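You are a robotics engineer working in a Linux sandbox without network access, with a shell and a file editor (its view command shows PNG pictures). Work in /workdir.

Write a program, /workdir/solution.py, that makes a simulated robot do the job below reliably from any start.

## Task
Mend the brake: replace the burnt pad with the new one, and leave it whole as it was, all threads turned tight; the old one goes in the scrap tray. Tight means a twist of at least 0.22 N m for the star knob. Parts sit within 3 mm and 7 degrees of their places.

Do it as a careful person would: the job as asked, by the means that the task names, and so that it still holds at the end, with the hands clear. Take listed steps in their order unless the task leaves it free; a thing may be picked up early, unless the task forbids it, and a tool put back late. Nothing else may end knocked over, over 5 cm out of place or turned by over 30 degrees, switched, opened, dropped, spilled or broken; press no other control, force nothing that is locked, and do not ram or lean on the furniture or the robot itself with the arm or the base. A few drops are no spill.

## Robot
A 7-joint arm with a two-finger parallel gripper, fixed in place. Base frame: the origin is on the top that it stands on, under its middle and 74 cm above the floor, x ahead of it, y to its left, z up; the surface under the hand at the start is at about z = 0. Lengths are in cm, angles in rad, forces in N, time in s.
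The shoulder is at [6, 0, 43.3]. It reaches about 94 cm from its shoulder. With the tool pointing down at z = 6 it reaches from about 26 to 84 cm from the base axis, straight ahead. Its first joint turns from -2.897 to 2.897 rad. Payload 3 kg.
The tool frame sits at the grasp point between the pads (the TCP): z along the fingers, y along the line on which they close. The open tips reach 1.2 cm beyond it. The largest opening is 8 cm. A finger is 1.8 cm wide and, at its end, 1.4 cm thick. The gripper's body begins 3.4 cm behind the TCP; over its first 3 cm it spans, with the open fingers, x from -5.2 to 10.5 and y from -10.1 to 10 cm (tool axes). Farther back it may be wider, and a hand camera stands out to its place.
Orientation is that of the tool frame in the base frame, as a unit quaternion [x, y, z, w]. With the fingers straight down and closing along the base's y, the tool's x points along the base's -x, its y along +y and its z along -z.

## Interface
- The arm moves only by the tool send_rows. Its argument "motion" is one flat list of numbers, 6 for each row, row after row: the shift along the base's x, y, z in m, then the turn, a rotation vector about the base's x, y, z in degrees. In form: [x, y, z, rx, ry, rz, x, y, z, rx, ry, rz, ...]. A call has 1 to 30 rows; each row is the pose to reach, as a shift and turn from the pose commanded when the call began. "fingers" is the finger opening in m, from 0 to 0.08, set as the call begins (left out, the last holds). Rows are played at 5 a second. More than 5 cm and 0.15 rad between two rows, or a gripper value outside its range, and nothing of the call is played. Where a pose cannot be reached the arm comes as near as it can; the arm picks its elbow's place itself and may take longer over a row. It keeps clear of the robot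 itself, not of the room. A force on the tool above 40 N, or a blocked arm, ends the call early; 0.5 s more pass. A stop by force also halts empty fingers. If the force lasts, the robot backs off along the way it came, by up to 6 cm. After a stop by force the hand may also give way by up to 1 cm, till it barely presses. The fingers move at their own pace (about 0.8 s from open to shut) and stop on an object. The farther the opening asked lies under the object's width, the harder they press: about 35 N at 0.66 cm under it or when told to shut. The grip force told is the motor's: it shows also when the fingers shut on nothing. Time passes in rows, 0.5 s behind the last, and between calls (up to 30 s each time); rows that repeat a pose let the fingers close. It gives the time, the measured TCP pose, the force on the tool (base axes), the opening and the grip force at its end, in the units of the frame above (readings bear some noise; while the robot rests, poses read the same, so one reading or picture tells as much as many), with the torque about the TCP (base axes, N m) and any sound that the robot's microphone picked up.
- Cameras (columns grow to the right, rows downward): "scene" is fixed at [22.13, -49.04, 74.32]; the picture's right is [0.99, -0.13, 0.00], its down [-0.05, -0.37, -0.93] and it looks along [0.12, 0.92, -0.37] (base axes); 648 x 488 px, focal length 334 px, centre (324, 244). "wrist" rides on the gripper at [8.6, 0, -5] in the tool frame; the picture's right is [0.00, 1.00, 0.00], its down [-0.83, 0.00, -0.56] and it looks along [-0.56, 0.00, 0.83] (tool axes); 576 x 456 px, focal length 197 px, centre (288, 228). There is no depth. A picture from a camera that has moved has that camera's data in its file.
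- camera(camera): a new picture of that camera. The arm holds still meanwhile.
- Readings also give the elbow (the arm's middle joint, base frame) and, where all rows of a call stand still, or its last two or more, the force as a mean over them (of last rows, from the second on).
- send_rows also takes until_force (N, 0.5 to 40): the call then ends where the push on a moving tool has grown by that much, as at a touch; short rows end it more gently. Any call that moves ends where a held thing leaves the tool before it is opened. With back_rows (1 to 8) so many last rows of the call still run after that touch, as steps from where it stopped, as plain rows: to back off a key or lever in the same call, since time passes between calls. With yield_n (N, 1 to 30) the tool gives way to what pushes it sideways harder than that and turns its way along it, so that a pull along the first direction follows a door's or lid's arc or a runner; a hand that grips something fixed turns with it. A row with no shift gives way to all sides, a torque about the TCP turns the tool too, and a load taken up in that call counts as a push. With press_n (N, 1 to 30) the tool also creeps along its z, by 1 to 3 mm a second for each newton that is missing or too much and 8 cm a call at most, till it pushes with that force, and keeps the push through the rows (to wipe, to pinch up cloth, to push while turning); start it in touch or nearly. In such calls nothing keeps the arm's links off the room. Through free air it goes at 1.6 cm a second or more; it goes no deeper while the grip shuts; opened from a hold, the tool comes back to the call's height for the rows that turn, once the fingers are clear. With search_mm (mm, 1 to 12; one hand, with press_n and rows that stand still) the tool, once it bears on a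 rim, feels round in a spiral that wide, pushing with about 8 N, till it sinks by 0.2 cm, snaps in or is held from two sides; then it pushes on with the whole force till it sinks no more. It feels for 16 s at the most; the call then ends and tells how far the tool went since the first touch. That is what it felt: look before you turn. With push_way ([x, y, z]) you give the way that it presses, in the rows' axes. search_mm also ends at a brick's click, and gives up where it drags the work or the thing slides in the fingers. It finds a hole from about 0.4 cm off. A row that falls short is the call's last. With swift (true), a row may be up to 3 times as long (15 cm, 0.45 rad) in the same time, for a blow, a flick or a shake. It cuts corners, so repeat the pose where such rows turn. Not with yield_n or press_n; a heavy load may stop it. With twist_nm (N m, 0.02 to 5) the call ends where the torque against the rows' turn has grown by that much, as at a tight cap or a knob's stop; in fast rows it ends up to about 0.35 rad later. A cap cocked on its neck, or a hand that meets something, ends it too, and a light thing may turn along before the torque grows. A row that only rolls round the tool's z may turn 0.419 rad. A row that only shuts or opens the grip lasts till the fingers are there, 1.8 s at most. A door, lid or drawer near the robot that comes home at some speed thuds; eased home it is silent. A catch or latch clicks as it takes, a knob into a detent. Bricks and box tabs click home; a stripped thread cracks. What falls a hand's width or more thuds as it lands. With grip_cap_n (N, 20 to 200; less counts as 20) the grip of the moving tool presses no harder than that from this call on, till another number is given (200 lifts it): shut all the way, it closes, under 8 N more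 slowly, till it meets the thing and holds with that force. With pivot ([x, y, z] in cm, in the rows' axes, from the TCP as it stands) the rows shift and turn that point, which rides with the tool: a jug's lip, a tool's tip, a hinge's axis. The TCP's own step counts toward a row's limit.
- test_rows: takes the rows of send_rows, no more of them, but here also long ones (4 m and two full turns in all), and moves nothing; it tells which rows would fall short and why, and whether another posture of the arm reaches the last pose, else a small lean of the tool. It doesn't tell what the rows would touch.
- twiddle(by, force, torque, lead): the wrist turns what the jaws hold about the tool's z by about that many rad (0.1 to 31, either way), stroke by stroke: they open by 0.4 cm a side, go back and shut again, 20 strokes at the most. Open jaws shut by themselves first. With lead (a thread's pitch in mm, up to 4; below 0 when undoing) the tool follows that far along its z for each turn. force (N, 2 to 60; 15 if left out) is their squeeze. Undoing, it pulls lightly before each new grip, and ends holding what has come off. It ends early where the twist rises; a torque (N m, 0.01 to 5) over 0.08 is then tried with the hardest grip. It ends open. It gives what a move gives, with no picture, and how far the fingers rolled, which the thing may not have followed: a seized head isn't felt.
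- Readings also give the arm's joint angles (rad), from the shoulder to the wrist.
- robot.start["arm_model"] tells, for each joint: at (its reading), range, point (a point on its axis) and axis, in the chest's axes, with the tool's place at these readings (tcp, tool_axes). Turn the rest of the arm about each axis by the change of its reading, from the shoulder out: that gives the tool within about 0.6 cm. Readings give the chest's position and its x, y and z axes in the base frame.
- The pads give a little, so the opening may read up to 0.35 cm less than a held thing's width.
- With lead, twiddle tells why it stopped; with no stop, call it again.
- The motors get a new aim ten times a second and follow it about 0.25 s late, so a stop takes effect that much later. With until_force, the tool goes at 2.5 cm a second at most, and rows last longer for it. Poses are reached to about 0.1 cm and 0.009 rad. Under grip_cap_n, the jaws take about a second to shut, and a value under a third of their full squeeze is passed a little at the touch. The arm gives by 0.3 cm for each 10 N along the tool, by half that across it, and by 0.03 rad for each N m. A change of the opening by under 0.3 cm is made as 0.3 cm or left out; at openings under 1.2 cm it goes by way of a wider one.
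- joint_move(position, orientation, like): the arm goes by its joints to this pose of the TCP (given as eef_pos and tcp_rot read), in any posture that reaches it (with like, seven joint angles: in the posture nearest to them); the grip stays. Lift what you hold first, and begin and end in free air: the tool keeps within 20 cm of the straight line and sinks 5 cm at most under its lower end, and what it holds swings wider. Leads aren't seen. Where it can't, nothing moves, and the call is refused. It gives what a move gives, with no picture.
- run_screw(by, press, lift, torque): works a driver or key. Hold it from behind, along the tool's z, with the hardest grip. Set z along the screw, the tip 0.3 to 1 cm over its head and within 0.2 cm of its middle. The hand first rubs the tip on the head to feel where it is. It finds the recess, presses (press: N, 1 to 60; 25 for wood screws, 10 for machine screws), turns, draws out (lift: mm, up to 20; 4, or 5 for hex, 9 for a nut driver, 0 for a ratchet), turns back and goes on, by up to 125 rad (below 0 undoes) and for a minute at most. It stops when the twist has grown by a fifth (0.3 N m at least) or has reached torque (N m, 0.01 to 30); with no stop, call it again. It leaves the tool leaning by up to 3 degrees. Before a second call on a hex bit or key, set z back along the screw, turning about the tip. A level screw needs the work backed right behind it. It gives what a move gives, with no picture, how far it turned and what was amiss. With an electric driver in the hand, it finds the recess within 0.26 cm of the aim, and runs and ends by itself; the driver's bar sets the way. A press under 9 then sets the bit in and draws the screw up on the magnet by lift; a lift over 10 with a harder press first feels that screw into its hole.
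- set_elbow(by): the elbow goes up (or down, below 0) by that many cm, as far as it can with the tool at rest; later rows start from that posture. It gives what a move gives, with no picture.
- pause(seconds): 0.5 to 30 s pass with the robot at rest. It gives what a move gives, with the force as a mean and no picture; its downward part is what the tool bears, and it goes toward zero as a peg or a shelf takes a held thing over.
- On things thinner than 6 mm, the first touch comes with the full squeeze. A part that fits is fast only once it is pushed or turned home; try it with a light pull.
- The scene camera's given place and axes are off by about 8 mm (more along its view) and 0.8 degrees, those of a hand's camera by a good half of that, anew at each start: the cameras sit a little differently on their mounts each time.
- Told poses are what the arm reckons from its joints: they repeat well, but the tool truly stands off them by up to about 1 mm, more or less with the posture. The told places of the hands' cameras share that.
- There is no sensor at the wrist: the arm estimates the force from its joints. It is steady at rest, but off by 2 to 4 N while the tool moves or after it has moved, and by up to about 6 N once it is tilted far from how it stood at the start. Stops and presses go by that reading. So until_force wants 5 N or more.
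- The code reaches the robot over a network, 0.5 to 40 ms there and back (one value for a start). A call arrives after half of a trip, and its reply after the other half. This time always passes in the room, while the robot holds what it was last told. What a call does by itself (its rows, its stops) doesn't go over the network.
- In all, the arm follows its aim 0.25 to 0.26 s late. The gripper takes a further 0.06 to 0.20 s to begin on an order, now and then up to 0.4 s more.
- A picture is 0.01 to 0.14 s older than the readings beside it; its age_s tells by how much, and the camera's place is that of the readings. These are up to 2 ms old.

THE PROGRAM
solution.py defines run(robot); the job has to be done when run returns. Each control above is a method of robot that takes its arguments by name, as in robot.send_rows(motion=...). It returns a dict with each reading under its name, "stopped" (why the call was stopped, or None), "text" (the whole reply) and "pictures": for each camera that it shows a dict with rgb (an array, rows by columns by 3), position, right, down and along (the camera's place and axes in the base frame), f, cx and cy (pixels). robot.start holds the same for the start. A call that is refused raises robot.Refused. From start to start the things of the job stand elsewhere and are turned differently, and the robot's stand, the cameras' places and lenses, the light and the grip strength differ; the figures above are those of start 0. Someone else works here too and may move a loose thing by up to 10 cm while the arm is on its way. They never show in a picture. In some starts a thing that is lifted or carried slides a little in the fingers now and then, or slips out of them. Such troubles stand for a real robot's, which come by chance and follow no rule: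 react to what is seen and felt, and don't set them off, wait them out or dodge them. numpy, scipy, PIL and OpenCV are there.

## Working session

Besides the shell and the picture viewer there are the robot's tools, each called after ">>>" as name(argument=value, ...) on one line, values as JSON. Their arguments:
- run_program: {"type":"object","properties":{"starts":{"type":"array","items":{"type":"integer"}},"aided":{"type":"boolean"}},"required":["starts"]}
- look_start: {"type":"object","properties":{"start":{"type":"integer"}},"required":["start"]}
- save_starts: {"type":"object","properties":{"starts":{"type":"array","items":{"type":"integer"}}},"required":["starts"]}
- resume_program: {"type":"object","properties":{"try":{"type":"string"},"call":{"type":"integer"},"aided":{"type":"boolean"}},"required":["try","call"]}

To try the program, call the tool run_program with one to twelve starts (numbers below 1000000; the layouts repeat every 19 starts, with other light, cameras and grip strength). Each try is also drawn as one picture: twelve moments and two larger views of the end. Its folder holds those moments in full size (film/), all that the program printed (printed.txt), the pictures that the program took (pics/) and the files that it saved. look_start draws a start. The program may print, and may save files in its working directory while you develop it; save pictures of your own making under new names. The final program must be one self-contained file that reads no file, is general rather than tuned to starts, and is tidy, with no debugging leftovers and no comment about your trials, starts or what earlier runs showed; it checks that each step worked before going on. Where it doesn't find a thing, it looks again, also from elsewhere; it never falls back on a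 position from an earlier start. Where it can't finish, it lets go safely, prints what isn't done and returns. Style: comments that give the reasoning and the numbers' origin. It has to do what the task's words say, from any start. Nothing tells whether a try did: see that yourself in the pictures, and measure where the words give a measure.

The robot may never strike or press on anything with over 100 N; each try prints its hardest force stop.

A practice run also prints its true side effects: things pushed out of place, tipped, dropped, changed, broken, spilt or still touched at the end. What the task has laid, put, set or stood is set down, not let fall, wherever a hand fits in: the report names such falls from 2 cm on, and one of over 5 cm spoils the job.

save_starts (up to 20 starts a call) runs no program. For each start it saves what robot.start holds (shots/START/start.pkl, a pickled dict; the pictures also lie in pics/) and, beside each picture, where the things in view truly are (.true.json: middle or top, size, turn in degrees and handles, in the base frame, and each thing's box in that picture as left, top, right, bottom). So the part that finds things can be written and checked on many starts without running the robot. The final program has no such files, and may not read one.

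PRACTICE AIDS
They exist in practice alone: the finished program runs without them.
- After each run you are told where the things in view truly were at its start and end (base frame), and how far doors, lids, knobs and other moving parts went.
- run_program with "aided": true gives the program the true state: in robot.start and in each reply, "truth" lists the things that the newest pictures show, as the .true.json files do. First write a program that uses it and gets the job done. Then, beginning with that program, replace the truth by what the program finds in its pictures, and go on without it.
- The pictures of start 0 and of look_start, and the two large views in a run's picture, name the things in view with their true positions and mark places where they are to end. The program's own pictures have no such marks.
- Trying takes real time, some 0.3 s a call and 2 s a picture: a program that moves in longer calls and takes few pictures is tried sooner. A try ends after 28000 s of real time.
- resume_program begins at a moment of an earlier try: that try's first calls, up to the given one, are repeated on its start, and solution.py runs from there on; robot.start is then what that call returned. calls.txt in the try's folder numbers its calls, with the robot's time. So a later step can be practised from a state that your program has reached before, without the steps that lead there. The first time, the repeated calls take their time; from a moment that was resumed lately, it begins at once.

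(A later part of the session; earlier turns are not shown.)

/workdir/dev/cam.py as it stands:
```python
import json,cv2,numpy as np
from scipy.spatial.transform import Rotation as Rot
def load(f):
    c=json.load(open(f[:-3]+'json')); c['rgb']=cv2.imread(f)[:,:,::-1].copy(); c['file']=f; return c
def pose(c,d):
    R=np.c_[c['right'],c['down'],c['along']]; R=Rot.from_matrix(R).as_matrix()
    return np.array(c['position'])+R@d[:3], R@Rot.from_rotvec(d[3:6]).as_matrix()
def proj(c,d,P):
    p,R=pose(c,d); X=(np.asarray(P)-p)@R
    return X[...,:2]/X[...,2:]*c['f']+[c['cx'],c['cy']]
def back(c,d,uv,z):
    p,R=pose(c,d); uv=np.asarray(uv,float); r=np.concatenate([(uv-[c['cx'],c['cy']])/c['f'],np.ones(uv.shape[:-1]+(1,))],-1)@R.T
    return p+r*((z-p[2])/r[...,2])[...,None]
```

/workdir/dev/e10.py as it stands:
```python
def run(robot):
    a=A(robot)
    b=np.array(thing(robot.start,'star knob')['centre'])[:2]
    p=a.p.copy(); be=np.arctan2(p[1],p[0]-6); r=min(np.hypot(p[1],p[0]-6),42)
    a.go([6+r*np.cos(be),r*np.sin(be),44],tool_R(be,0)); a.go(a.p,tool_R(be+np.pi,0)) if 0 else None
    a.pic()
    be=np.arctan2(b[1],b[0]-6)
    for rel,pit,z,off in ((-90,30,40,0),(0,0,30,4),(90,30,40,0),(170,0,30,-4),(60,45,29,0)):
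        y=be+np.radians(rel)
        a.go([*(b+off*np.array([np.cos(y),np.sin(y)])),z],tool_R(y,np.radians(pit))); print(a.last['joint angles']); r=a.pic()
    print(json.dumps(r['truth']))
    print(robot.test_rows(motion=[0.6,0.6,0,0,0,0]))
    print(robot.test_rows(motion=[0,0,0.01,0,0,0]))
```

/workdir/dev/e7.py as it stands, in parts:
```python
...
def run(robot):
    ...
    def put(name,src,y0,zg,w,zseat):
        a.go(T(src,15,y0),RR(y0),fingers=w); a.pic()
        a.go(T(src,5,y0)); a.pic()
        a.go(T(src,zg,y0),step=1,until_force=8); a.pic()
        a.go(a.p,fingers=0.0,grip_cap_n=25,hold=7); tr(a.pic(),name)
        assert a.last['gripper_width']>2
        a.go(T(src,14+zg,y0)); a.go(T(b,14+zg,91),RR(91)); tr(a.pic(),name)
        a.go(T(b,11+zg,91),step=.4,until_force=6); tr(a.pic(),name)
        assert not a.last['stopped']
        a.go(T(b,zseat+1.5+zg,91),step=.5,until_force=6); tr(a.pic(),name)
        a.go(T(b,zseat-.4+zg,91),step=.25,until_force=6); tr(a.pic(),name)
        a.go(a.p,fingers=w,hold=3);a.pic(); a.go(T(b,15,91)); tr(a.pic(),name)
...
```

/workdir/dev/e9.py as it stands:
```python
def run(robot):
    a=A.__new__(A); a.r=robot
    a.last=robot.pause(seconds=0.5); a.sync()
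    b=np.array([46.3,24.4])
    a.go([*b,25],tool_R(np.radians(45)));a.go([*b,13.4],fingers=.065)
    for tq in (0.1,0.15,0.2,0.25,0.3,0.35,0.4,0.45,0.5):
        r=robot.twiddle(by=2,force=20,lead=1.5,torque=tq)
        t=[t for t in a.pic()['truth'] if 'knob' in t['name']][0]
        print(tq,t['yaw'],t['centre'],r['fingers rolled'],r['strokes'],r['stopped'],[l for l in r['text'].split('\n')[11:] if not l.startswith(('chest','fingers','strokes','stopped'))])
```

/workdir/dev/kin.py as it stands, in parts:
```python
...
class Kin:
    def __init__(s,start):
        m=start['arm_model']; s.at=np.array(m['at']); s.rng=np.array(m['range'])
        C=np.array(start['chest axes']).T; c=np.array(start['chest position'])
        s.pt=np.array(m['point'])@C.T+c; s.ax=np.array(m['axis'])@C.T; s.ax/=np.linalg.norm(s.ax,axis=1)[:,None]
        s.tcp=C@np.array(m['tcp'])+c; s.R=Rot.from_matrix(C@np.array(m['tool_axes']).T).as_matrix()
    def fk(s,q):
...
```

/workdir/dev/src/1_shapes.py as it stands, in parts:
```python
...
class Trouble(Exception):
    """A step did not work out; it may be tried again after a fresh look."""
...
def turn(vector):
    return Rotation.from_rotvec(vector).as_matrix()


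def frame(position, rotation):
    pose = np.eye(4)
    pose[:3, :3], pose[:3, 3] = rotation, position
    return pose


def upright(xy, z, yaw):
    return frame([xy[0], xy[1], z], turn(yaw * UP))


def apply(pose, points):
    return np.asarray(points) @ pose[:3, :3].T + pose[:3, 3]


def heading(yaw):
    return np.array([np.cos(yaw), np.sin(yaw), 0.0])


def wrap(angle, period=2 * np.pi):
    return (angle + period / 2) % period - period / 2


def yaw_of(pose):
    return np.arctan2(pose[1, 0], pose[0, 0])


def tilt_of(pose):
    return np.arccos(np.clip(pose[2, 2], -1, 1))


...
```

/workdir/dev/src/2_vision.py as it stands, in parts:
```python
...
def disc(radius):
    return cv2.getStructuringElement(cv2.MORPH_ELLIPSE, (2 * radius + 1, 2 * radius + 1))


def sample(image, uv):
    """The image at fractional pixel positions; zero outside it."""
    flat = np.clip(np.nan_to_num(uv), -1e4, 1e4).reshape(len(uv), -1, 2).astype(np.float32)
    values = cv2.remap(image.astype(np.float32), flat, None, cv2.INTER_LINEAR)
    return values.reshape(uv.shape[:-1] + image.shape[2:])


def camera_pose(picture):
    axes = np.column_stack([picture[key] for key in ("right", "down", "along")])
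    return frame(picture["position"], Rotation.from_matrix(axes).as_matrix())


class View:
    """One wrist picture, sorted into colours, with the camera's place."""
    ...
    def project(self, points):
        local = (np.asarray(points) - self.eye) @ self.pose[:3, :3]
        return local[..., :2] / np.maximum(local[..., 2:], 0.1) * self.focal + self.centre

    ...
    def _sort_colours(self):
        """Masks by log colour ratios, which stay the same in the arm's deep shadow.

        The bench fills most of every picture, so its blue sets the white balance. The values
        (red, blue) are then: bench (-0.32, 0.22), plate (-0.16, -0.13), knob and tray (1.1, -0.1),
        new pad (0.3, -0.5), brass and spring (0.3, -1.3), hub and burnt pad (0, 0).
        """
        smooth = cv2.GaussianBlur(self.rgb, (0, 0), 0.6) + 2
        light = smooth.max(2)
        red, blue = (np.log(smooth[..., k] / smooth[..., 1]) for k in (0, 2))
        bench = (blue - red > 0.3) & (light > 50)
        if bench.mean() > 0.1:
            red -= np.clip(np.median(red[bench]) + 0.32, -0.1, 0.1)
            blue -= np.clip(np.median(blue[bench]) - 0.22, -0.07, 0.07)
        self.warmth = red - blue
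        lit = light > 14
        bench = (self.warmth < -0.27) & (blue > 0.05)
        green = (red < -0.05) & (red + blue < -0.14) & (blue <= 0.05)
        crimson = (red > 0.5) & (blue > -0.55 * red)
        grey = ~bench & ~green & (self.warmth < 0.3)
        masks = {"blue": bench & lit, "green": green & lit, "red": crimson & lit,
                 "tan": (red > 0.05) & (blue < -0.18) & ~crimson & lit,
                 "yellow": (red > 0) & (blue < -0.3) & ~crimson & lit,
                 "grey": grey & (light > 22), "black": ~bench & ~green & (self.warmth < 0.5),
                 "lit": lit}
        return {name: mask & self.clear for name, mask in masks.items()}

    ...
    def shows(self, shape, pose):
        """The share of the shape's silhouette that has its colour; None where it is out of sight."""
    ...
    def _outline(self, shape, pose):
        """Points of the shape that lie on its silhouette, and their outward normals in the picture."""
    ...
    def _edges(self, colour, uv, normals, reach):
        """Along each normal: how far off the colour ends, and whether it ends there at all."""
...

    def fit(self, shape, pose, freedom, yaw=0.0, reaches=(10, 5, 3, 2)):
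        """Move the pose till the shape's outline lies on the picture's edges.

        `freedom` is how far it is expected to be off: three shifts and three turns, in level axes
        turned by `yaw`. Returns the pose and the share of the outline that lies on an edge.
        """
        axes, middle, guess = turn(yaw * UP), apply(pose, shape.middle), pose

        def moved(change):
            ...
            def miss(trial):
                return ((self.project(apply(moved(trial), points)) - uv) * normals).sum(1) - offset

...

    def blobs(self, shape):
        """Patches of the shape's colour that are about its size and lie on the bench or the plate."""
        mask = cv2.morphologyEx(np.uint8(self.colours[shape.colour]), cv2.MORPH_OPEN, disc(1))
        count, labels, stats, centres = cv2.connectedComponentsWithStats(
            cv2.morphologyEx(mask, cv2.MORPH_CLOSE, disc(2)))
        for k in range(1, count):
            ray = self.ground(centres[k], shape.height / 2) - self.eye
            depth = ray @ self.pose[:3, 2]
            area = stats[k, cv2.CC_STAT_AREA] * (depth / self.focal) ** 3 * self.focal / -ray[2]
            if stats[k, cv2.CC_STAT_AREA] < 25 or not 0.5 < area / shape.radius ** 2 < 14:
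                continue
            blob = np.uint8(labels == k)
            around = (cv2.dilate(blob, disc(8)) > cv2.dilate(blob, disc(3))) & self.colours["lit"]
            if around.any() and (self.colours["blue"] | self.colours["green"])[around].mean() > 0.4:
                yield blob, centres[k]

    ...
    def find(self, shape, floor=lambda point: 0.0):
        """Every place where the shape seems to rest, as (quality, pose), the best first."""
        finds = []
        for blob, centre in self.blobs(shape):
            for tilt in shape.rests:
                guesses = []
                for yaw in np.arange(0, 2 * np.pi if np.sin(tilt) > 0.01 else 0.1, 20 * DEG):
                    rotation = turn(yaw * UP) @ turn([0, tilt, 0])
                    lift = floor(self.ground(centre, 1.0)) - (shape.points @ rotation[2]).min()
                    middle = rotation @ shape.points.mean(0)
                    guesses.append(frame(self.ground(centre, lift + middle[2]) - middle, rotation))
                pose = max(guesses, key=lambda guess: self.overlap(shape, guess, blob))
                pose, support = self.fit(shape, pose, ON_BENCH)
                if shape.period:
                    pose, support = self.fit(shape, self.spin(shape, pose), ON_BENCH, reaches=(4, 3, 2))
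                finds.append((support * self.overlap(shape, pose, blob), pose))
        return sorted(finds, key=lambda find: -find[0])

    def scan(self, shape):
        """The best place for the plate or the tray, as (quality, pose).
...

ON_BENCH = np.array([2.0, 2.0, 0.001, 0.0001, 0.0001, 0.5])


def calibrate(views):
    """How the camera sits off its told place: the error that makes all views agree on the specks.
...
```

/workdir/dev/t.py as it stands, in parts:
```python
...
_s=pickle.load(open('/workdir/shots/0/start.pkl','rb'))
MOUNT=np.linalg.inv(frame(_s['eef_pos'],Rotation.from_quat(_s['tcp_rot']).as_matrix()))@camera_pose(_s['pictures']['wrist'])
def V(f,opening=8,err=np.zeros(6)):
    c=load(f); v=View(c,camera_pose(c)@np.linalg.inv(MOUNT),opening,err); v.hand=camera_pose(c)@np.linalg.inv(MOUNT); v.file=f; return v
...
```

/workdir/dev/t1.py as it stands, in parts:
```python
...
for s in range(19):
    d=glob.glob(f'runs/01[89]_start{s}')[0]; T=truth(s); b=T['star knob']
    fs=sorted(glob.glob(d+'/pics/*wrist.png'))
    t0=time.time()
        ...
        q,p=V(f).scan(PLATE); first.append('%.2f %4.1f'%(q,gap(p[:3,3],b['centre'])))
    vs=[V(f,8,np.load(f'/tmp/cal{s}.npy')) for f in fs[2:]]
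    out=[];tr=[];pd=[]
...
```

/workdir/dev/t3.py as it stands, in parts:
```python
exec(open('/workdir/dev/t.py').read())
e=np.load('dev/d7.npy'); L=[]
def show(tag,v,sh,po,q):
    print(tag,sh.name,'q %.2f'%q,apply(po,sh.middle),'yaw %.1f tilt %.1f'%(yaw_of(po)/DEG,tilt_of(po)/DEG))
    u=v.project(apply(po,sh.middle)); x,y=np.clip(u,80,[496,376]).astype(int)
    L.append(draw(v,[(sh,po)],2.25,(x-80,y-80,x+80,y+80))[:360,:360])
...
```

View /tmp/m.png

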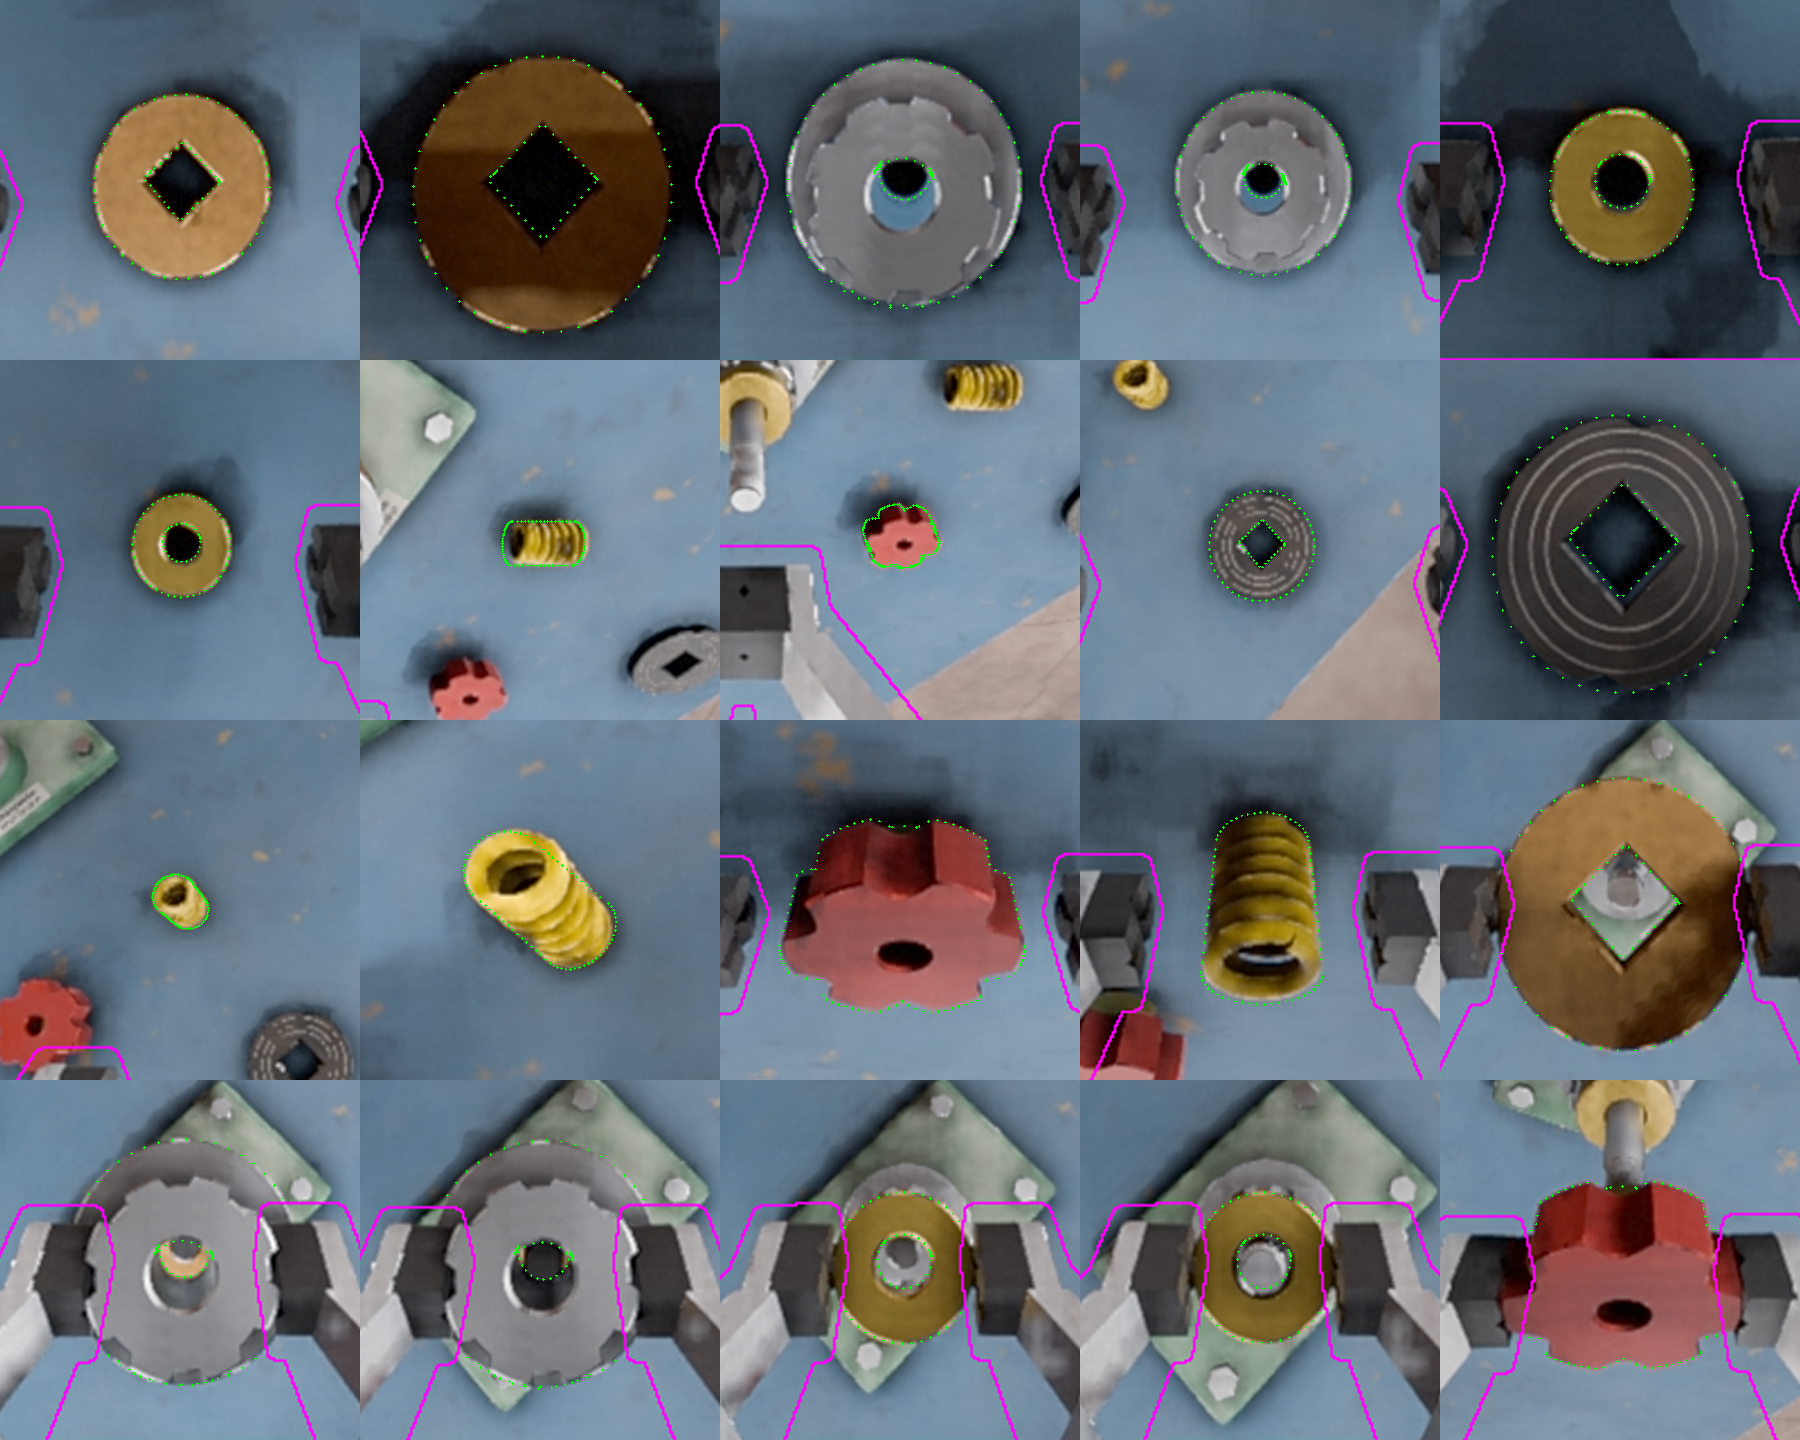

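```bash
cd /workdir; python3 - <<'E'
p='dev/src/2_vision.py'; s=open(p).read()
# multi-view fit as a free function
old=s[s.index('    def fit(self, shape'):s.index('    def blobs(self')]
s=s.replace(old,'''    def match(self, shape, pose, reach):
        """Pair the shape's outline with edges at most `reach` pixels away.

        Returns which points found one, and a function that gives their misses for any pose.
        """
        points, normals = self._outline(shape, pose)
        if len(points) < 12:
            return np.zeros(12, bool), lambda trial: np.zeros(12)
        uv = self.project(apply(pose, points))
        offset, found = self._edges(shape.colour, uv, normals, reach)
        return found, lambda trial: ((self.project(apply(trial, points)) - uv) * normals).sum(1) - offset

''')
s=s.replace('''ON_BENCH = np.array([2.0, 2.0, 0.001, 0.0001, 0.0001, 0.5])
''','''# How far a guess may be off: shifts along and turns about the level axes ahead, left and up.
RESTING = np.array([2.0, 2.0, 0.0, 0.0, 0.0, 0.5])
LEANING = np.array([2.0, 2.0, 1.0, 0.3, 0.3, 0.5])
IN_HAND = np.array([0.4, 0.2, 0.3, 0.0, 0.08, 0.1])
ON_SPINDLE = np.array([0.1, 0.1, 0.5, 0.0, 0.0, 0.5])


def fit(views, shape, guess, freedom, yaw=0.0, reaches=(10, 5, 3, 2)):
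    """Move the guessed pose till the shape's outline lies on the edges in all the views.

    Returns the pose and the share of the outline that found its edge. `yaw` is what "ahead" means
    for `freedom`; `reaches` are the search ranges of the rounds, in pixels.
    """
    axes, middle = turn(yaw * UP), apply(guess, shape.middle)
    if not shape.period and np.sin(tilt_of(guess)) < 0.2:
        freedom = freedom * [1, 1, 1, 1, 1, 0]

    def moved(change):
        shift, rotation = axes @ (change * freedom)[:3], turn(axes @ (change * freedom)[3:])
        return frame(middle + shift - rotation @ middle, rotation) @ guess

    def misses(change):
        return np.concatenate([miss(moved(change)) for _, miss in matches])

    change = np.zeros(6)
    for reach in reaches:
        matches = [view.match(shape, moved(change), reach) for view in views]
        found = np.concatenate([found for found, _ in matches])
        slopes = np.column_stack([(misses(change + 0.01 * k) - misses(change)) / 0.01 for k in np.eye(6)])
        for _ in range(4):
            errors = misses(change)
            # Neighbouring points err alike, so each counts as if it were 2 pixels uncertain.
            weighted = slopes.T * found / (1 + (errors / (0.35 * reach)) ** 2) / 2 ** 2
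            change = change - np.linalg.solve(weighted @ slopes + np.eye(6), weighted @ errors + change)
    return moved(change), float(np.mean(found & (abs(misses(change)) < 1.5)))
''')
s=s.replace('self.fit(shape','fit([self], shape').replace('ON_BENCH','RESTING')
s=s.replace('''                 "tan": (red > 0.05) & (blue < -0.18) & ~crimson & lit,
                 "yellow": (red > 0) & (blue < -0.3) & ~crimson & lit,
''','''                 "tan": golden & (blue < np.where(light > 60, -0.18, -0.45)),
                 "yellow": golden & (blue < np.where(light > 90, -0.3, -0.7)),
''')
s=s.replace('''        grey = ~bench''','''        golden = (red > 0.03) & ~crimson & lit      # highlights pale it, dark shadows look brown
        grey = ~bench''')
open(p,'w').write(s)
E
cat > dev/src/3_arm.py <<'E'

# ---------------------------------------------------------------------------------------------
# Moving. A stance is (x, y, z, yaw, pitch): the jaws always close along a level line. With a
# pitch the hand leans toward heading(yaw), which brings its camera over the grasp point.
# ---------------------------------------------------------------------------------------------

SHOULDER = np.array([6.0, 0.0])
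MID_TWIST = 45 * DEG    # the yaw, from the arm's bearing, that centres the last joint


def hand_poses(stances):
    flat = np.reshape(stances, (-1, 5))
    poses = np.tile(np.eye(4), (len(flat), 1, 1))
    poses[:, :3, :3] = Rotation.from_euler("ZY", flat[:, 3:]).as_matrix() * [-1, 1, -1]
    poses[:, :3, 3] = flat[:, :3]
    return poses.reshape(np.shape(stances)[:-1] + (4, 4))


def raised(stance, by):
    return stance + np.array([0, 0, by, 0, 0])


def at_height(stance, z):
    return raised(stance, z - stance[2])


def bearing(point):
    return np.arctan2(point[..., 1] - SHOULDER[1], point[..., 0] - SHOULDER[0])


def twist(stance):
    return MID_TWIST + wrap(stance[..., 3] - bearing(stance) - MID_TWIST)


def between(start, end, step=3.0, eased=True):
    """Rows from one stance to another: round the shoulder, and never past the last joint's stop."""
    a, b = (np.array([bearing(s), gap(s, SHOULDER), s[2], twist(s), s[4]]) for s in (start, end))
    change = b - a
    length = np.linalg.norm([change[0] * max(a[1], b[1]), change[1], change[2]])
    rows = max(length / step, np.hypot(change[0] + change[3], change[4]) / 0.12)
    share = np.linspace(0, 1, int(rows * (1.5 if eased else 1)) + 2)[1:, None]
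    angle, radius, z, spin, pitch = (a + change * (share ** 2 * (3 - 2 * share) if eased else share)).T
    return np.c_[SHOULDER + radius[:, None] * np.c_[np.cos(angle), np.sin(angle)], z, angle + spin, pitch]


class Arm:
    """The robot's readings, its moves and its kinematics."""

    GRIP_FORCE = 35     # ten times the weight of the hub, the heaviest part
    TOUCH = 6           # just above what the force estimate drifts by in motion

    def __init__(self, robot):
        self.robot = robot
        self.read(robot.start)
        self.mount = np.linalg.inv(self.pose) @ camera_pose(robot.start["pictures"]["wrist"])
        self.mount_error = np.zeros(6)
        model = robot.start["arm_model"]
        chest = frame(robot.start["chest position"], np.transpose(robot.start["chest axes"]))
        self.rest, self.limits = np.array(model["at"]), np.array(model["range"])
        self.pivots, self.axes = apply(chest, model["point"]), np.array(model["axis"]) @ chest[:3, :3].T
        self.tool = chest @ frame(model["tcp"], np.transpose(model["tool_axes"]))
        self.limits[3, 0] = 0.47    # the elbow's angle with the arm at full stretch

    def read(self, reply):
        self.pose = frame(reply["eef_pos"], Rotation.from_quat(reply["tcp_rot"]).as_matrix())
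        self.opening, self.stopped = reply["gripper_width"], reply["stopped"] or ""
        self.joints = np.array(reply["joint angles"])
        return reply

    @property
    def stance(self):
        yaw = np.arctan2(-self.pose[0, 1], self.pose[1, 1])
        return np.r_[self.pose[:3, 3], yaw, np.arctan2(-self.pose[:3, 2] @ heading(yaw), -self.pose[2, 2])]

    def look(self):
        picture = self.robot.camera(camera="wrist")["pictures"]["wrist"]
        self.pose = camera_pose(picture) @ np.linalg.inv(self.mount)
        return View(picture, self.pose, self.opening, self.mount_error)

    def _rows(self, path):
        """Rows count from the pose as measured, so tracking errors do not add up."""
        poses = hand_poses(path)
        turns = Rotation.from_matrix(poses[:, :3, :3] @ self.pose[:3, :3].T).as_rotvec() / DEG
        return np.c_[(poses[:, :3, 3] - self.pose[:3, 3]) / 100, turns].ravel().tolist()

    def can_follow(self, path):
        few = path[np.unique(np.linspace(0, len(path) - 1, 30).round().astype(int))]
        return "would fall short" not in self.robot.test_rows(motion=self._rows(few))

    def follow(self, path, **options):
        """Play the rows. True if they ran through, False if the touch asked for ended them."""
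        path = np.vstack([path, path[-1]])
        for rows in np.array_split(path, len(path) // 24 + 1):    # each under half a turn
            self.read(self.robot.send_rows(motion=self._rows(rows), **options))
            if "as much as was asked" in self.stopped:
                return False
            if self.stopped:
                raise Trouble(self.stopped)
            if np.linalg.norm(self.pose[:3, 3] - rows[-1, :3]) > 1.0:
                raise Trouble("the arm fell short of its goal")
        return True

    def go(self, stance, step=3.0):
        self.follow(between(self.stance, stance, step))

    def feel(self, stance, step):
        """Move till something is touched; True if the stance was reached untouched.

        The stop takes a quarter second, so `step`, the length of a row, sets how hard it lands.
        """
        return self.follow(between(self.stance, stance, step, eased=False), until_force=self.TOUCH)

    def set_jaws(self, opening):
        self.read(self.robot.send_rows(motion=[0.0] * 6 * (3 if opening else 6),
                                       fingers=min(opening, 8.0) / 100, grip_cap_n=self.GRIP_FORCE))

    def _chain(self, joints):
        """For many postures at once: the tool's poses, and each joint's pivot and axis."""
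        turns = turn((self.axes * (joints - self.rest)[..., None]).reshape(-1, 3)).reshape(-1, 7, 3, 3)
        links = np.tile(np.eye(4), (len(joints), 7, 1, 1))
        links[..., :3, :3] = turns
        links[..., :3, 3] = self.pivots - np.einsum("njab,jb->nja", turns, self.pivots)
        for k in range(1, 7):
            links[:, k] = links[:, k - 1] @ links[:, k]
        pivots = np.einsum("njab,jb->nja", links[..., :3, :3], self.pivots) + links[..., :3, 3]
        return links[:, 6] @ self.tool, pivots, np.einsum("njab,jb->nja", links[..., :3, :3], self.axes)

    def postures(self, stances):
        """Elbow-up joint angles for the stances, their least distance from a stop, and the pivots."""
        goals, low, high = hand_poses(stances), *self.limits.T
        joints = np.tile([0, 0.4, 0, 2.0, 0, 0.8, 0], (len(stances), 1))
        joints[:, 0], joints[:, 6] = bearing(stances), -twist(stances)
        for k in range(36):
            tools, pivots, axes = self._chain(joints)
            # 30 cm of shift weigh as much as a radian of turn.
            turns = Rotation.from_matrix(goals[:, :3, :3] @ tools[:, :3, :3].swapaxes(1, 2))
            error = np.c_[(goals - tools)[:, :3, 3] / 30, turns.as_rotvec()][..., None]
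            slopes = np.dstack([np.cross(axes, tools[:, None, :3, 3] - pivots) / 30, axes])
            inverse = slopes @ np.linalg.inv(slopes.swapaxes(1, 2) @ slopes + 1e-3 * np.eye(6))
            wish = -0.3 * ((2 * joints - low - high) / (high - low)) ** 5 - 0.1 * joints * np.eye(7)[2]
            wish = wish[..., None] * (k < 30)
            change = (wish + inverse @ (error - slopes.swapaxes(1, 2) @ wish))[..., 0]
            joints = np.clip(joints + change / np.maximum(1, abs(change).max(1, keepdims=True) / 0.4), low, high)
        margin = np.minimum(joints - low, high - joints).min(1)
        return joints, np.where(np.linalg.norm(error, axis=(1, 2)) < 0.003, margin, -1.0), pivots

E
cat > dev/src/4_bench.py <<'E'

# ---------------------------------------------------------------------------------------------
# What stands where, and how much room the hand has
# ---------------------------------------------------------------------------------------------

BARRED = 1e6    # the cost of a stance that cannot be taken


def skin(x, y, z):
    """Points 1.3 cm apart on the faces of a box."""
    grid = np.stack(np.meshgrid(*[np.linspace(a, b, int((b - a) / 1.3) + 2) for a, b in (x, y, z)]), -1)
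    inner = np.zeros(grid.shape[:3], bool)
    inner[1:-1, 1:-1, 1:-1] = True
    return grid[~inner]


HAND_BODY = np.vstack([skin((-2.1, 2.1), (-10.3, 10.3), (-11.0, -3.4)),     # body
                       skin((-5.2, -2.1), (-1.8, 1.8), (-8.5, -4.5)),       # box on its back
                       skin((7.6, 11.2), (-1.8, 1.8), (-8.8, -4.5)),        # camera
                       skin((2.1, 7.6), (-1.0, 1.0), (-10.5, -7.5)),        # the camera's stalk
                       skin((-4.5, 4.5), (-10.0, 4.5), (-17.0, -11.5))[::3]])   # last link


def finger_points(opening):
    return np.vstack([block * share + np.roll(block, 1, 0) * (1 - share)
                      for block in finger_blocks(opening) for share in (1.0, 0.5)])


def pillar(pose, half_sizes, radius, top):
    """An obstacle that rises from the bench: a rectangle grown by a radius, up to `top`."""
    return [*pose[:2, 3], yaw_of(pose), *half_sizes, radius, top]


def shortfall(have, want):
    return np.maximum(0, 1 - have / want) ** 2


class Bench:
    """The known things as pillars, and a map of the bare bench for everything else."""

    STAND = pillar(upright((-2.5, 4.5), 0, 0), (17.5, 17.5), 0, 10.0)   # the robot's own foot plate
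    TALL = 28.0     # what is unknown counts as this high: a little over the leaflet
    SPAN = 130      # the map reaches this far from the base, in cells of 1 cm

    def __init__(self):
        self.plate = self.tray = self.room = None
        self.stack = [OLD_PAD, HUB, RING, SPRING, KNOB]     # on the spindle, from below
        self.loose = {}                                     # shape -> pose, for the other parts

    def seat(self, shape):
        return self.plate @ upright((0, 0), shape.seat, 0)

    def floor(self, point):
        """The height of what a part lies on at this point."""
        for pose, shape, z in ((self.plate, PLATE, PLATE.height), (self.tray, TRAY, TRAY_FLOOR)):
            if pose is not None and all(abs(apply(np.linalg.inv(pose), point)[:2]) < shape.points[:, :2].max(0)):
                return z
        return 0.0

    def pillars(self, skip=None):
        found = [self.STAND]
        if self.plate is not None:
            found.append(pillar(self.plate, (7.0, 4.5), 0, PLATE.height))
            found += [pillar(self.plate @ upright((x, y), 0, 0), (0, 0), 0.6, 1.5)      # its bolts
                      for x in (-5.7, 5.7) for y in (-3.2, 3.2)]
            if skip not in self.stack:
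                found.append(pillar(self.plate, (0, 0), BOSS_RADIUS, OLD_PAD.seat))
                found.append(pillar(self.plate, (0, 0), SPINDLE_RADIUS, SPINDLE_TOP))
                found += [pillar(self.plate, (0, 0), part.radius, part.seat + part.height) for part in self.stack]
        if self.tray is not None:
            half, wall = TRAY.points[:, :2].max(0) - TRAY_WALL / 2, TRAY_WALL / 2
            found += [pillar(self.tray @ upright(side * half * across, 0, 0), half * across[::-1], wall, TRAY.height)
                      for side in (-1, 1) for across in np.eye(2)]
        for shape, pose in self.loose.items():
            if shape is not skip:
                points, middle = apply(pose, shape.points), apply(pose, shape.middle)
                radius = np.hypot(*(points - middle)[:, :2].T).max()
                found.append(pillar(upright(middle, 0, 0), (0, 0), radius, points[:, 2].max()))
        return np.array(found)

    @staticmethod
    def _beside(points, pillar_):
        """Level distance from a pillar's wall; negative inside."""
        x, y, yaw, half_length, half_width, radius, _ = pillar_
        dx, dy, cos, sin = points[..., 0] - x, points[..., 1] - y, np.cos(yaw), np.sin(yaw)
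        along, across = abs(dx * cos + dy * sin) - half_length, abs(dy * cos - dx * sin) - half_width
        return np.hypot(np.maximum(along, 0), np.maximum(across, 0)) - radius

    def map(self, views):
        """Bench is wherever some view shows blue or a known thing stands; the rest is unknown."""
        x, y = np.meshgrid(*[np.arange(-self.SPAN, self.SPAN + 1.0)] * 2)
        cells = np.dstack([x, y, np.zeros_like(x)])
        bare = np.any([sample(cv2.medianBlur(np.uint8(view.colours["blue"]), 5), view.project(cells)) > 0.5
                       for view in views], 0)
        for known in self.pillars():
            bare |= self._beside(cells, known) < 2.5     # with the strip that it hides or shades
        if self.tray is not None:
            bare |= self._beside(cells, pillar(self.tray, TRAY.points[:, :2].max(0), 0, 0)) <= 0
        bare = cv2.morphologyEx(np.uint8(bare), cv2.MORPH_CLOSE, disc(3))
        self.room = (cv2.distanceTransform(bare, cv2.DIST_L2, 5)
                     - cv2.distanceTransform(1 - bare, cv2.DIST_L2, 5))

    def room_at(self, points):
        """Level distance to the bench's edge or the nearest unknown thing; negative beyond it."""
        cell = np.clip(np.round(np.asarray(points)[..., :2]).astype(int) + self.SPAN, 0, 2 * self.SPAN)
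        return self.room[cell[..., 1], cell[..., 0]]

    def crowding(self, spots, radius):
        """The cost of standing a part at these spots: it wants room for the hand all round."""
        return (sum(shortfall(self._beside(spots, p) - radius, 9.0) for p in self.pillars())
                + 4 * shortfall(self.room_at(spots), 16.0))

    def risk(self, points, skip=None, thickness=0.0):
        """The cost of each set of points (first axis) coming near things.

        Known things are placed to 2 mm or so and bar a stance that comes closer. The unknown only
        costs, though dearly: much of it is the empty space beyond the bench's edge.
        """
        cost = np.zeros(len(points))
        for known in self.pillars(skip):
            distance = np.hypot(np.maximum(self._beside(points, known), 0),
                                np.maximum(points[..., 2] - known[6], 0)).min(1) - thickness
            cost += 2 * shortfall(distance, 2.0) + BARRED * (distance < 0.12)
        if self.room is not None:
            room, above = self.room_at(points), points[..., 2] - self.TALL
            distance = np.where((room > 0) & (above > 0), np.hypot(room, above), np.maximum(room, above))
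            cost += 4 * shortfall(distance.min(1) - thickness, 5.0)
        return cost

E
cat > dev/src/5_job.py <<'E'

# ---------------------------------------------------------------------------------------------
# The job
# ---------------------------------------------------------------------------------------------

# The spindle stands 9.7 cm over the pad, and the hand's body begins 3.4 cm behind the grasp point.
# At this pitch the spindle passes in front of the body while the hand's back still clears the bench.
SLANT = 48 * DEG
LEVEL_CAMERA = 34 * DEG     # at this pitch the camera looks straight down
BUILD_ORDER = [NEW_PAD, HUB, RING, SPRING, KNOB]
THREAD_PITCH = 1.5          # mm
THREAD_START = 12.3         # the knob's underside once it has dropped over the spindle's tip
TIGHT = 0.38                # N m: well over the 0.22 asked for, and under the 0.55 where jaws slip
STANDS = 8 * DEG            # a part tilted by less than this stands upright


def grip_stance(shape, pose, yaw, pitch):
    """The stance that takes the part across its axis, with the fingers' lowest corner on it."""
    drop = 0.9 * abs(np.sin(pitch)) + 1.2 * np.cos(pitch)
    ahead = (0.9 * np.cos(pitch) - 1.2 * abs(np.sin(pitch))) * np.clip(pitch / SLANT, -1, 1)
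    if tilt_of(pose) < STANDS:
        point = pose[:3, 3] + (shape.grip + drop) * UP
    else:
        _, low, high = max(shape.slabs, key=lambda slab: slab[0].max())
        point = apply(pose, (low + high) / 2 * UP)
        point[2] = max(point[2], apply(pose, shape.points)[:, 2].min() + 0.15 + drop)
    return np.r_[point - ahead * heading(yaw), yaw, pitch]


def grip_yaws(shape, pose, liked):
    """The yaws at which the jaws meet the part squarely."""
    if np.sin(tilt_of(pose)) > np.sin(STANDS):
        return np.arctan2(pose[1, 2], pose[0, 2]) + np.array([0, np.pi])
    if shape is KNOB:
        return yaw_of(pose) + np.arange(6) * KNOB.period
    return liked + np.arange(24) * 15 * DEG


@dataclass
class Hold:
    """A part in the jaws, and its pose in the tool frame."""
    shape: Shape
    pose: np.ndarray

    @property
    def level_pitch(self):
        """The hand's pitch at which the part stands upright."""
        return np.arctan2(self.pose[0, 2], -self.pose[2, 2])

    def stance(self, xy, z, yaw, pitch):
        """The stance that has the middle of the part's underside over xy, its lowest point at z."""
        part = hand_poses([0, 0, 0, yaw, pitch]) @ self.pose
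        return np.r_[xy[:2] - part[:2, 3], z - apply(part, self.shape.points)[:, 2].min(), yaw, pitch]

    def lowest(self, hand):
        return apply(hand @ self.pose, self.shape.points)[:, 2].min()


class Job:
    def __init__(self, robot):
        self.arm, self.bench = Arm(robot), Bench()
        self.hold = None        # what is in the jaws
        self.lost = {}          # shape -> where it was last, for parts that have to be searched for
        self.work_yaw = None    # the hand's yaw at the spindle
        self.scrapped = self.tight = False

    # ----- choosing and reaching stances -----

    def risk(self, stances, opening, skip=None, hold=None):
        """The cost of each stance for the hand, and for the part in it."""
        poses = hand_poses(stances)
        points = np.vstack([HAND_BODY, finger_points(opening)]
                           + ([apply(hold.pose, hold.shape.points[::3])] if hold else []))
        points = np.float32(points @ poses[:, :3, :3].swapaxes(1, 2) + poses[:, None, :3, 3])
        lowest = points[:, :len(HAND_BODY), 2].min(1)
        return self.bench.risk(points, skip) + shortfall(lowest, 0.7) + BARRED * (lowest < 0.3)

    def strain(self, stances):
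        """The cost of each stance for the arm: joints near their stops, the wrist near things."""
        _, margin, pivots = self.arm.postures(stances)
        forearm = [pivots[:, 5] + share * (pivots[:, 3] - pivots[:, 5]) for share in (0, 0.2, 0.4)]
        wrist = np.stack(forearm + [pivots[:, 6]], 1)
        return (4 * shortfall(margin, 0.6) + BARRED * (margin < 0.03)
                + self.bench.risk(wrist, thickness=6.0))

    def rank(self, options, dislike, opening, skip=None, hold=None):
        """The cost of each option, which is a short list of stances to be taken in turn."""
        options = np.array(options)
        cost = dislike + sum(self.risk(s, opening, skip, hold) for s in options.swapaxes(0, 1))
        best = np.argsort(cost)[:300]
        total = np.full(len(cost), BARRED)
        total[best] = cost[best] + np.max([self.strain(s) for s in options[best].swapaxes(0, 1)], 0)
        return total

    def choose(self, options, dislike, opening, skip=None, hold=None):
        """The cheapest option that the arm confirms it can follow from where it is."""
        cost = self.rank(options, dislike, opening, skip, hold)
        for k in np.argsort(cost)[:15]:
            if cost[k] < BARRED:
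                legs = [between(a, b) for a, b in zip(options[k], options[k][1:])]
                if self.arm.can_follow(np.vstack(self.route(options[k][0]) + legs)):
                    return k
        raise Trouble("there is no clear stance within reach")

    def route(self, goal):
        """Straight up, across at the lowest height that is clear, and straight down."""
        start = self.arm.stance
        least = max(start[2], goal[2])
        heights = np.arange(least, max(least, 36.0) + 0.1, 2.0)
        across = np.vstack([start, between(start, goal, 2.0, eased=False)])
        cost = [self.risk(np.array([at_height(s, z) for s in across]), self.arm.opening, hold=self.hold).max()
                + 0.03 * z for z in heights]
        z = heights[np.argmin(cost)]
        corners = [start, at_height(start, z), at_height(goal, z), goal]
        return [between(a, b) for a, b in zip(corners, corners[1:]) if abs(a - b).max() > 1e-6] or [goal[None]]

    def travel(self, goal):
        self.arm.follow(np.vstack(self.route(goal)))

    def look_from(self, point, yaw, pitch):
        """A picture with the camera at about this point, and the hand's yaw as near as may be."""
        turns = np.arange(-165, 181, 15) * DEG
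        camera = [(hand_poses([0, 0, 0, yaw + t, pitch]) @ self.arm.mount)[:3, 3] for t in turns]
        options = [[np.r_[point - offset, yaw + t, pitch]] for t, offset in zip(turns, camera)]
        self.travel(options[self.choose(options, abs(turns), self.arm.opening, hold=self.hold)][0])
        return self.arm.look()

    def overviews(self, points, height):
        """Pictures from above those of the points that the camera can be brought over."""
        for point in points:
            angle, radius = bearing(np.asarray(point)), np.clip(gap(point, SHOULDER), 34, 64)
            eye = np.r_[SHOULDER, height] + radius * heading(angle)
            try:
                yield self.look_from(eye, angle + 75 * DEG, LEVEL_CAMERA)
            except Trouble:
                continue

    # ----- finding things -----

    def find_brake(self):
        """Look outward from high up, first ahead of the hand, then to both sides."""
        self.arm.go(at_height(self.arm.stance, max(self.arm.stance[2], 36)))
        first = bearing(self.arm.stance)
        for angle in np.clip(first + np.array([0, 50, -50, 100, -100, 150, -150]) * DEG, -2.4, 2.4):
            self.arm.go(np.r_[np.r_[SHOULDER, 44] + 40 * heading(angle), angle, 0])
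            quality, pose = self.arm.look().scan(PLATE)
            if quality > 0.15:      # the brake scores 0.25 and more, its drawings under 0.1
                return pose
        raise Trouble("the brake was not found")

    def survey(self):
        """Calibrate the camera, place the brake, the tray and the new pad, and map the bench."""
        rough = self.find_brake()[:3, 3]
        views = []
        # Views that differ in yaw, pitch and height tell the camera's six errors apart. All keep
        # the hand above the leaflet, whose place is not known yet.
        for spin, pitch, height in ((-90, 30, 49), (0, 0, 37), (90, 30, 49), (165, 0, 37), (60, 45, 42)):
            yaw = bearing(rough) + spin * DEG
            eye = rough + height * UP - (0 if pitch else 8) * heading(yaw)
            views.append(self.look_from(eye, yaw, pitch * DEG))
        self.arm.mount_error, agreeing = calibrate(views)
        quality, plate = max((view.scan(PLATE) for view in views), key=lambda find: find[0])
        if agreeing < 40 or quality < 0.25:
            raise Trouble("the views of the brake do not agree")
        self.bench.plate = fit(views, PLATE, plate, RESTING)[0]
        self.find_tray(views)
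        self.bench.map(views)
        for _, pose in self.sightings(NEW_PAD, views, rough)[:1]:
            self.bench.loose[NEW_PAD] = pose
        self.bench.map(views)
        if NEW_PAD not in self.bench.loose:
            self.lost[NEW_PAD] = rough

    def around(self, point, distance):
        return [point + distance * heading(bearing(point) + k * 90 * DEG) for k in (1, 3, 2, 0)]

    def find_tray(self, views):
        """Take the tray from these views, or add views from round the brake till it shows."""
        more = self.overviews(self.around(self.bench.plate[:3, 3], 25), 48)
        while True:
            quality, pose = max((view.scan(TRAY) for view in views), key=lambda find: find[0])
            if quality > 0.2:       # it scores 0.25 when half hidden; nothing else passes 0.1
                self.bench.tray = pose
                return
            view = next(more, None)
            if view is None:
                raise Trouble("the scrap tray was not found")
            views.append(view)

    def sightings(self, shape, views, near):
        """Where the views show the part on the bench, apart from other things; the likeliest first."""
        others = [pose[:3, 3] for other, pose in self.bench.loose.items() if other is not shape]
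        others.append(self.bench.plate[:3, 3])
        finds = [(quality - 0.004 * gap(pose[:3, 3], near), pose)
                 for view in views for quality, pose in view.find(shape, self.bench.floor)
                 if quality > 0.2 and self.bench.room_at(pose[:3, 3]) > -1
                 and all(gap(apply(pose, shape.middle), other) > 2.2 for other in others)]
        return sorted(finds, key=lambda find: -find[0])

    def inspect(self, shape, point):
        """Settle a part's pose from two close views: one alone cannot tell how it lies."""
        for height in (20, 27):
            try:
                views = [self.look_from(np.r_[point[:2], height], self.arm.stance[3], LEVEL_CAMERA)]
                break
            except Trouble:
                views = []
        views = views or list(self.overviews([point], 32))
        if not views:
            return False
        middle = self.arm.stance
        options = [[middle + np.r_[7 * heading(middle[3] + side * 90 * DEG), 0, 0]] for side in (1, -1, 0)]
        self.travel(options[self.choose(options, np.array([0, 0, 1.0]), self.arm.opening)][0])
        views.append(self.arm.look())
        best, most = None, 0.55
        for _, guess in self.sightings(shape, views, point):
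            if gap(guess[:3, 3], point) < 6:
                # A pose that rests flat is believed unless a leaning one fits clearly better.
                for freedom, doubt in ((RESTING, 0.0), (LEANING, 0.1)):
                    pose, support = fit(views, shape, guess, freedom)
                    if support - doubt > most:
                        best, most = pose, support - doubt
        if best is not None:
            self.bench.loose[shape] = best
        return best is not None

    def search(self, shape):
        """Find a part that fell or was moved: on the bench near its last place, then farther off."""
        last = self.lost[shape]
        self.arm.set_jaws(8)
        tried = []
        for view in self.overviews([last] + self.around(last, 14) + self.around(last, 28), 40):
            for _, pose in self.sightings(shape, [view], last):
                if all(gap(pose[:3, 3], other) > 4 for other in tried):
                    tried.append(pose[:3, 3])
                    if self.inspect(shape, pose[:3, 3]):
                        del self.lost[shape]
                        return
        raise Trouble(f"the {shape.name} was not found")

    def watch(self, view, but=None):
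        """Follow parts that someone has moved, so that the hand keeps clear of them."""
        for shape, pose in list(self.bench.loose.items()):
            share = view.shows(shape, pose)
            if shape is not but and share is not None and share < 0.4:
                for _, new in self.sightings(shape, [view], pose[:3, 3])[:1]:
                    if gap(new[:3, 3], pose[:3, 3]) < 12:
                        self.bench.loose[shape] = new

    def refit_plate(self, view):
        """Place the brake as seen from the present posture, which cancels the arm's own errors."""
        pose, support = fit([view], PLATE, self.bench.plate, RESTING * 0.2, reaches=(5, 3, 2))
        if support < 0.4 or gap(pose[:3, 3], self.bench.plate[:3, 3]) > 0.6:
            raise Trouble("the brake's plate does not show clearly")
        self.bench.plate = pose

    def refit_hold(self, view):
        """Measure how the part sits in the jaws now: it may have slid."""
        shape, hand = self.hold.shape, self.arm.pose
        pose, support = fit([view], shape, hand @ self.hold.pose, IN_HAND, self.arm.stance[3], (16, 8, 4, 2))
        if support < 0.5:
            raise Trouble(f"the {shape.name} does not show clearly in the hand")
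        self.hold.pose = np.linalg.inv(hand) @ pose

    # ----- taking and setting down -----

    def close_on(self, shape, pose):
        self.arm.set_jaws(0)
        if self.arm.opening > 1.6:      # more than the bare spindle
            self.hold = Hold(shape, np.linalg.inv(self.arm.pose) @ pose)
            self.hold.pose[1, 3] -= apply(self.hold.pose, shape.middle)[1]      # the jaws centre it
        if not self.hold or (tilt_of(pose) < STANDS and abs(self.arm.opening - shape.width) > 0.6):
            self.hold = None
            self.arm.set_jaws(2 * shape.radius + 2)
            raise Trouble(f"the jaws missed the {shape.name}")

    def let_go(self, by=1.5):
        """Open the jaws, lift the hand off the part, and return where the part was left."""
        pose, self.hold = self.arm.pose @ self.hold.pose, None
        self.arm.set_jaws(self.arm.opening + by)
        self.arm.go(raised(self.arm.stance, 5), 1.5)
        return pose

    def lower(self, stance):
        """Lower the hand to where a part should land, and on till it does; returns how early it did."""
        if self.arm.stance[2] < stance[2] + 0.6 or self.arm.feel(raised(stance, 0.5), 0.45):
            self.arm.feel(raised(stance, -0.35), 0.12)
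        return self.arm.stance[2] - stance[2]

    def grip_options(self, shape, pitches):
        """Ways to take a loose part, as (hover, grip), and how much each is disliked."""
        pose = self.bench.loose[shape]
        grips = np.array([grip_stance(shape, pose, yaw, pitch)
                          for pitch in pitches for yaw in grip_yaws(shape, pose, self.work_yaw)])
        return np.stack([raised(grips, 5), grips], 1), 0.3 * np.sqrt(abs(wrap(grips[:, 3] - self.work_yaw)))

    def pick(self, shape, options, dislike):
        """Take a loose part, looking at it from just above and again before the jaws close."""
        opening = min(2 * shape.radius + 2, 8)
        hover, grip = options[self.choose(options, dislike, opening, shape)]
        self.arm.set_jaws(opening)
        self.travel(hover)
        view = self.arm.look()
        self.watch(view, shape)
        pose = self.confirm(shape, view, 1.0)
        yaw = min(grip_yaws(shape, pose, grip[3]), key=lambda yaw: abs(wrap(yaw - grip[3])))
        grip = grip_stance(shape, pose, yaw, grip[4])
        if self.risk(grip[None], opening, shape)[0] >= BARRED or abs(wrap(yaw - hover[3])) > 15 * DEG:
            raise Trouble(f"the {shape.name} needs another grip")
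        self.arm.go(raised(grip, min(shape.height + 1, 4)))
        if not self.arm.feel(grip, 0.4) and self.arm.stance[2] > grip[2] + 0.25:
            self.lose(shape)
            raise Trouble(f"the hand met something on its way to the {shape.name}")
        self.confirm(shape, self.arm.look(), 0.4, 0.3)
        try:
            self.close_on(shape, pose)
        except Trouble:
            self.lose(shape)
            raise
        del self.bench.loose[shape]
        self.arm.go(raised(self.arm.stance, 5), 1.5)

    def confirm(self, shape, view, leeway, least=0.5):
        """Refit a loose part where it is believed to be; if it is not there, it counts as lost."""
        believed = self.bench.loose[shape]
        pose, support = fit([view], shape, believed, RESTING)
        if shape.period:
            pose, support = fit([view], shape, view.spin(shape, pose), RESTING, reaches=(5, 3, 2))
        if support < least or gap(pose[:3, 3], believed[:3, 3]) > leeway:
            self.lose(shape)
            raise Trouble(f"the {shape.name} is not where it was")
        self.bench.loose[shape] = pose
        return pose

    def lose(self, shape):
        self.lost[shape] = self.bench.loose.pop(shape)[:3, 3]

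    def parking(self):
        """A stance that stands the held part on bare bench near the brake, as upright as may be."""
        hold, brake = self.hold, self.bench.plate[:3, 3]
        spots = np.array([brake + radius * heading(angle) for radius in np.arange(14, 36, 3)
                          for angle in np.arange(0, 2 * np.pi, 3 / radius)])
        reach = np.hypot(*(spots[:, :2] - SHOULDER).T)
        cost = (2 * self.bench.crowding(spots, hold.shape.radius) + ((reach - 50) / 16) ** 2
                + 0.03 * np.hypot(*(spots - brake)[:, :2].T))
        level = hold.level_pitch
        toppled = not -25 * DEG < level < SLANT + 4 * DEG
        pitches = np.array([-35, -28, -20, 45, 52, 58]) * DEG if toppled else [level]
        pitches = sorted(pitches, key=lambda pitch: abs(wrap(pitch - level)))[:3]
        options, dislike = [], []
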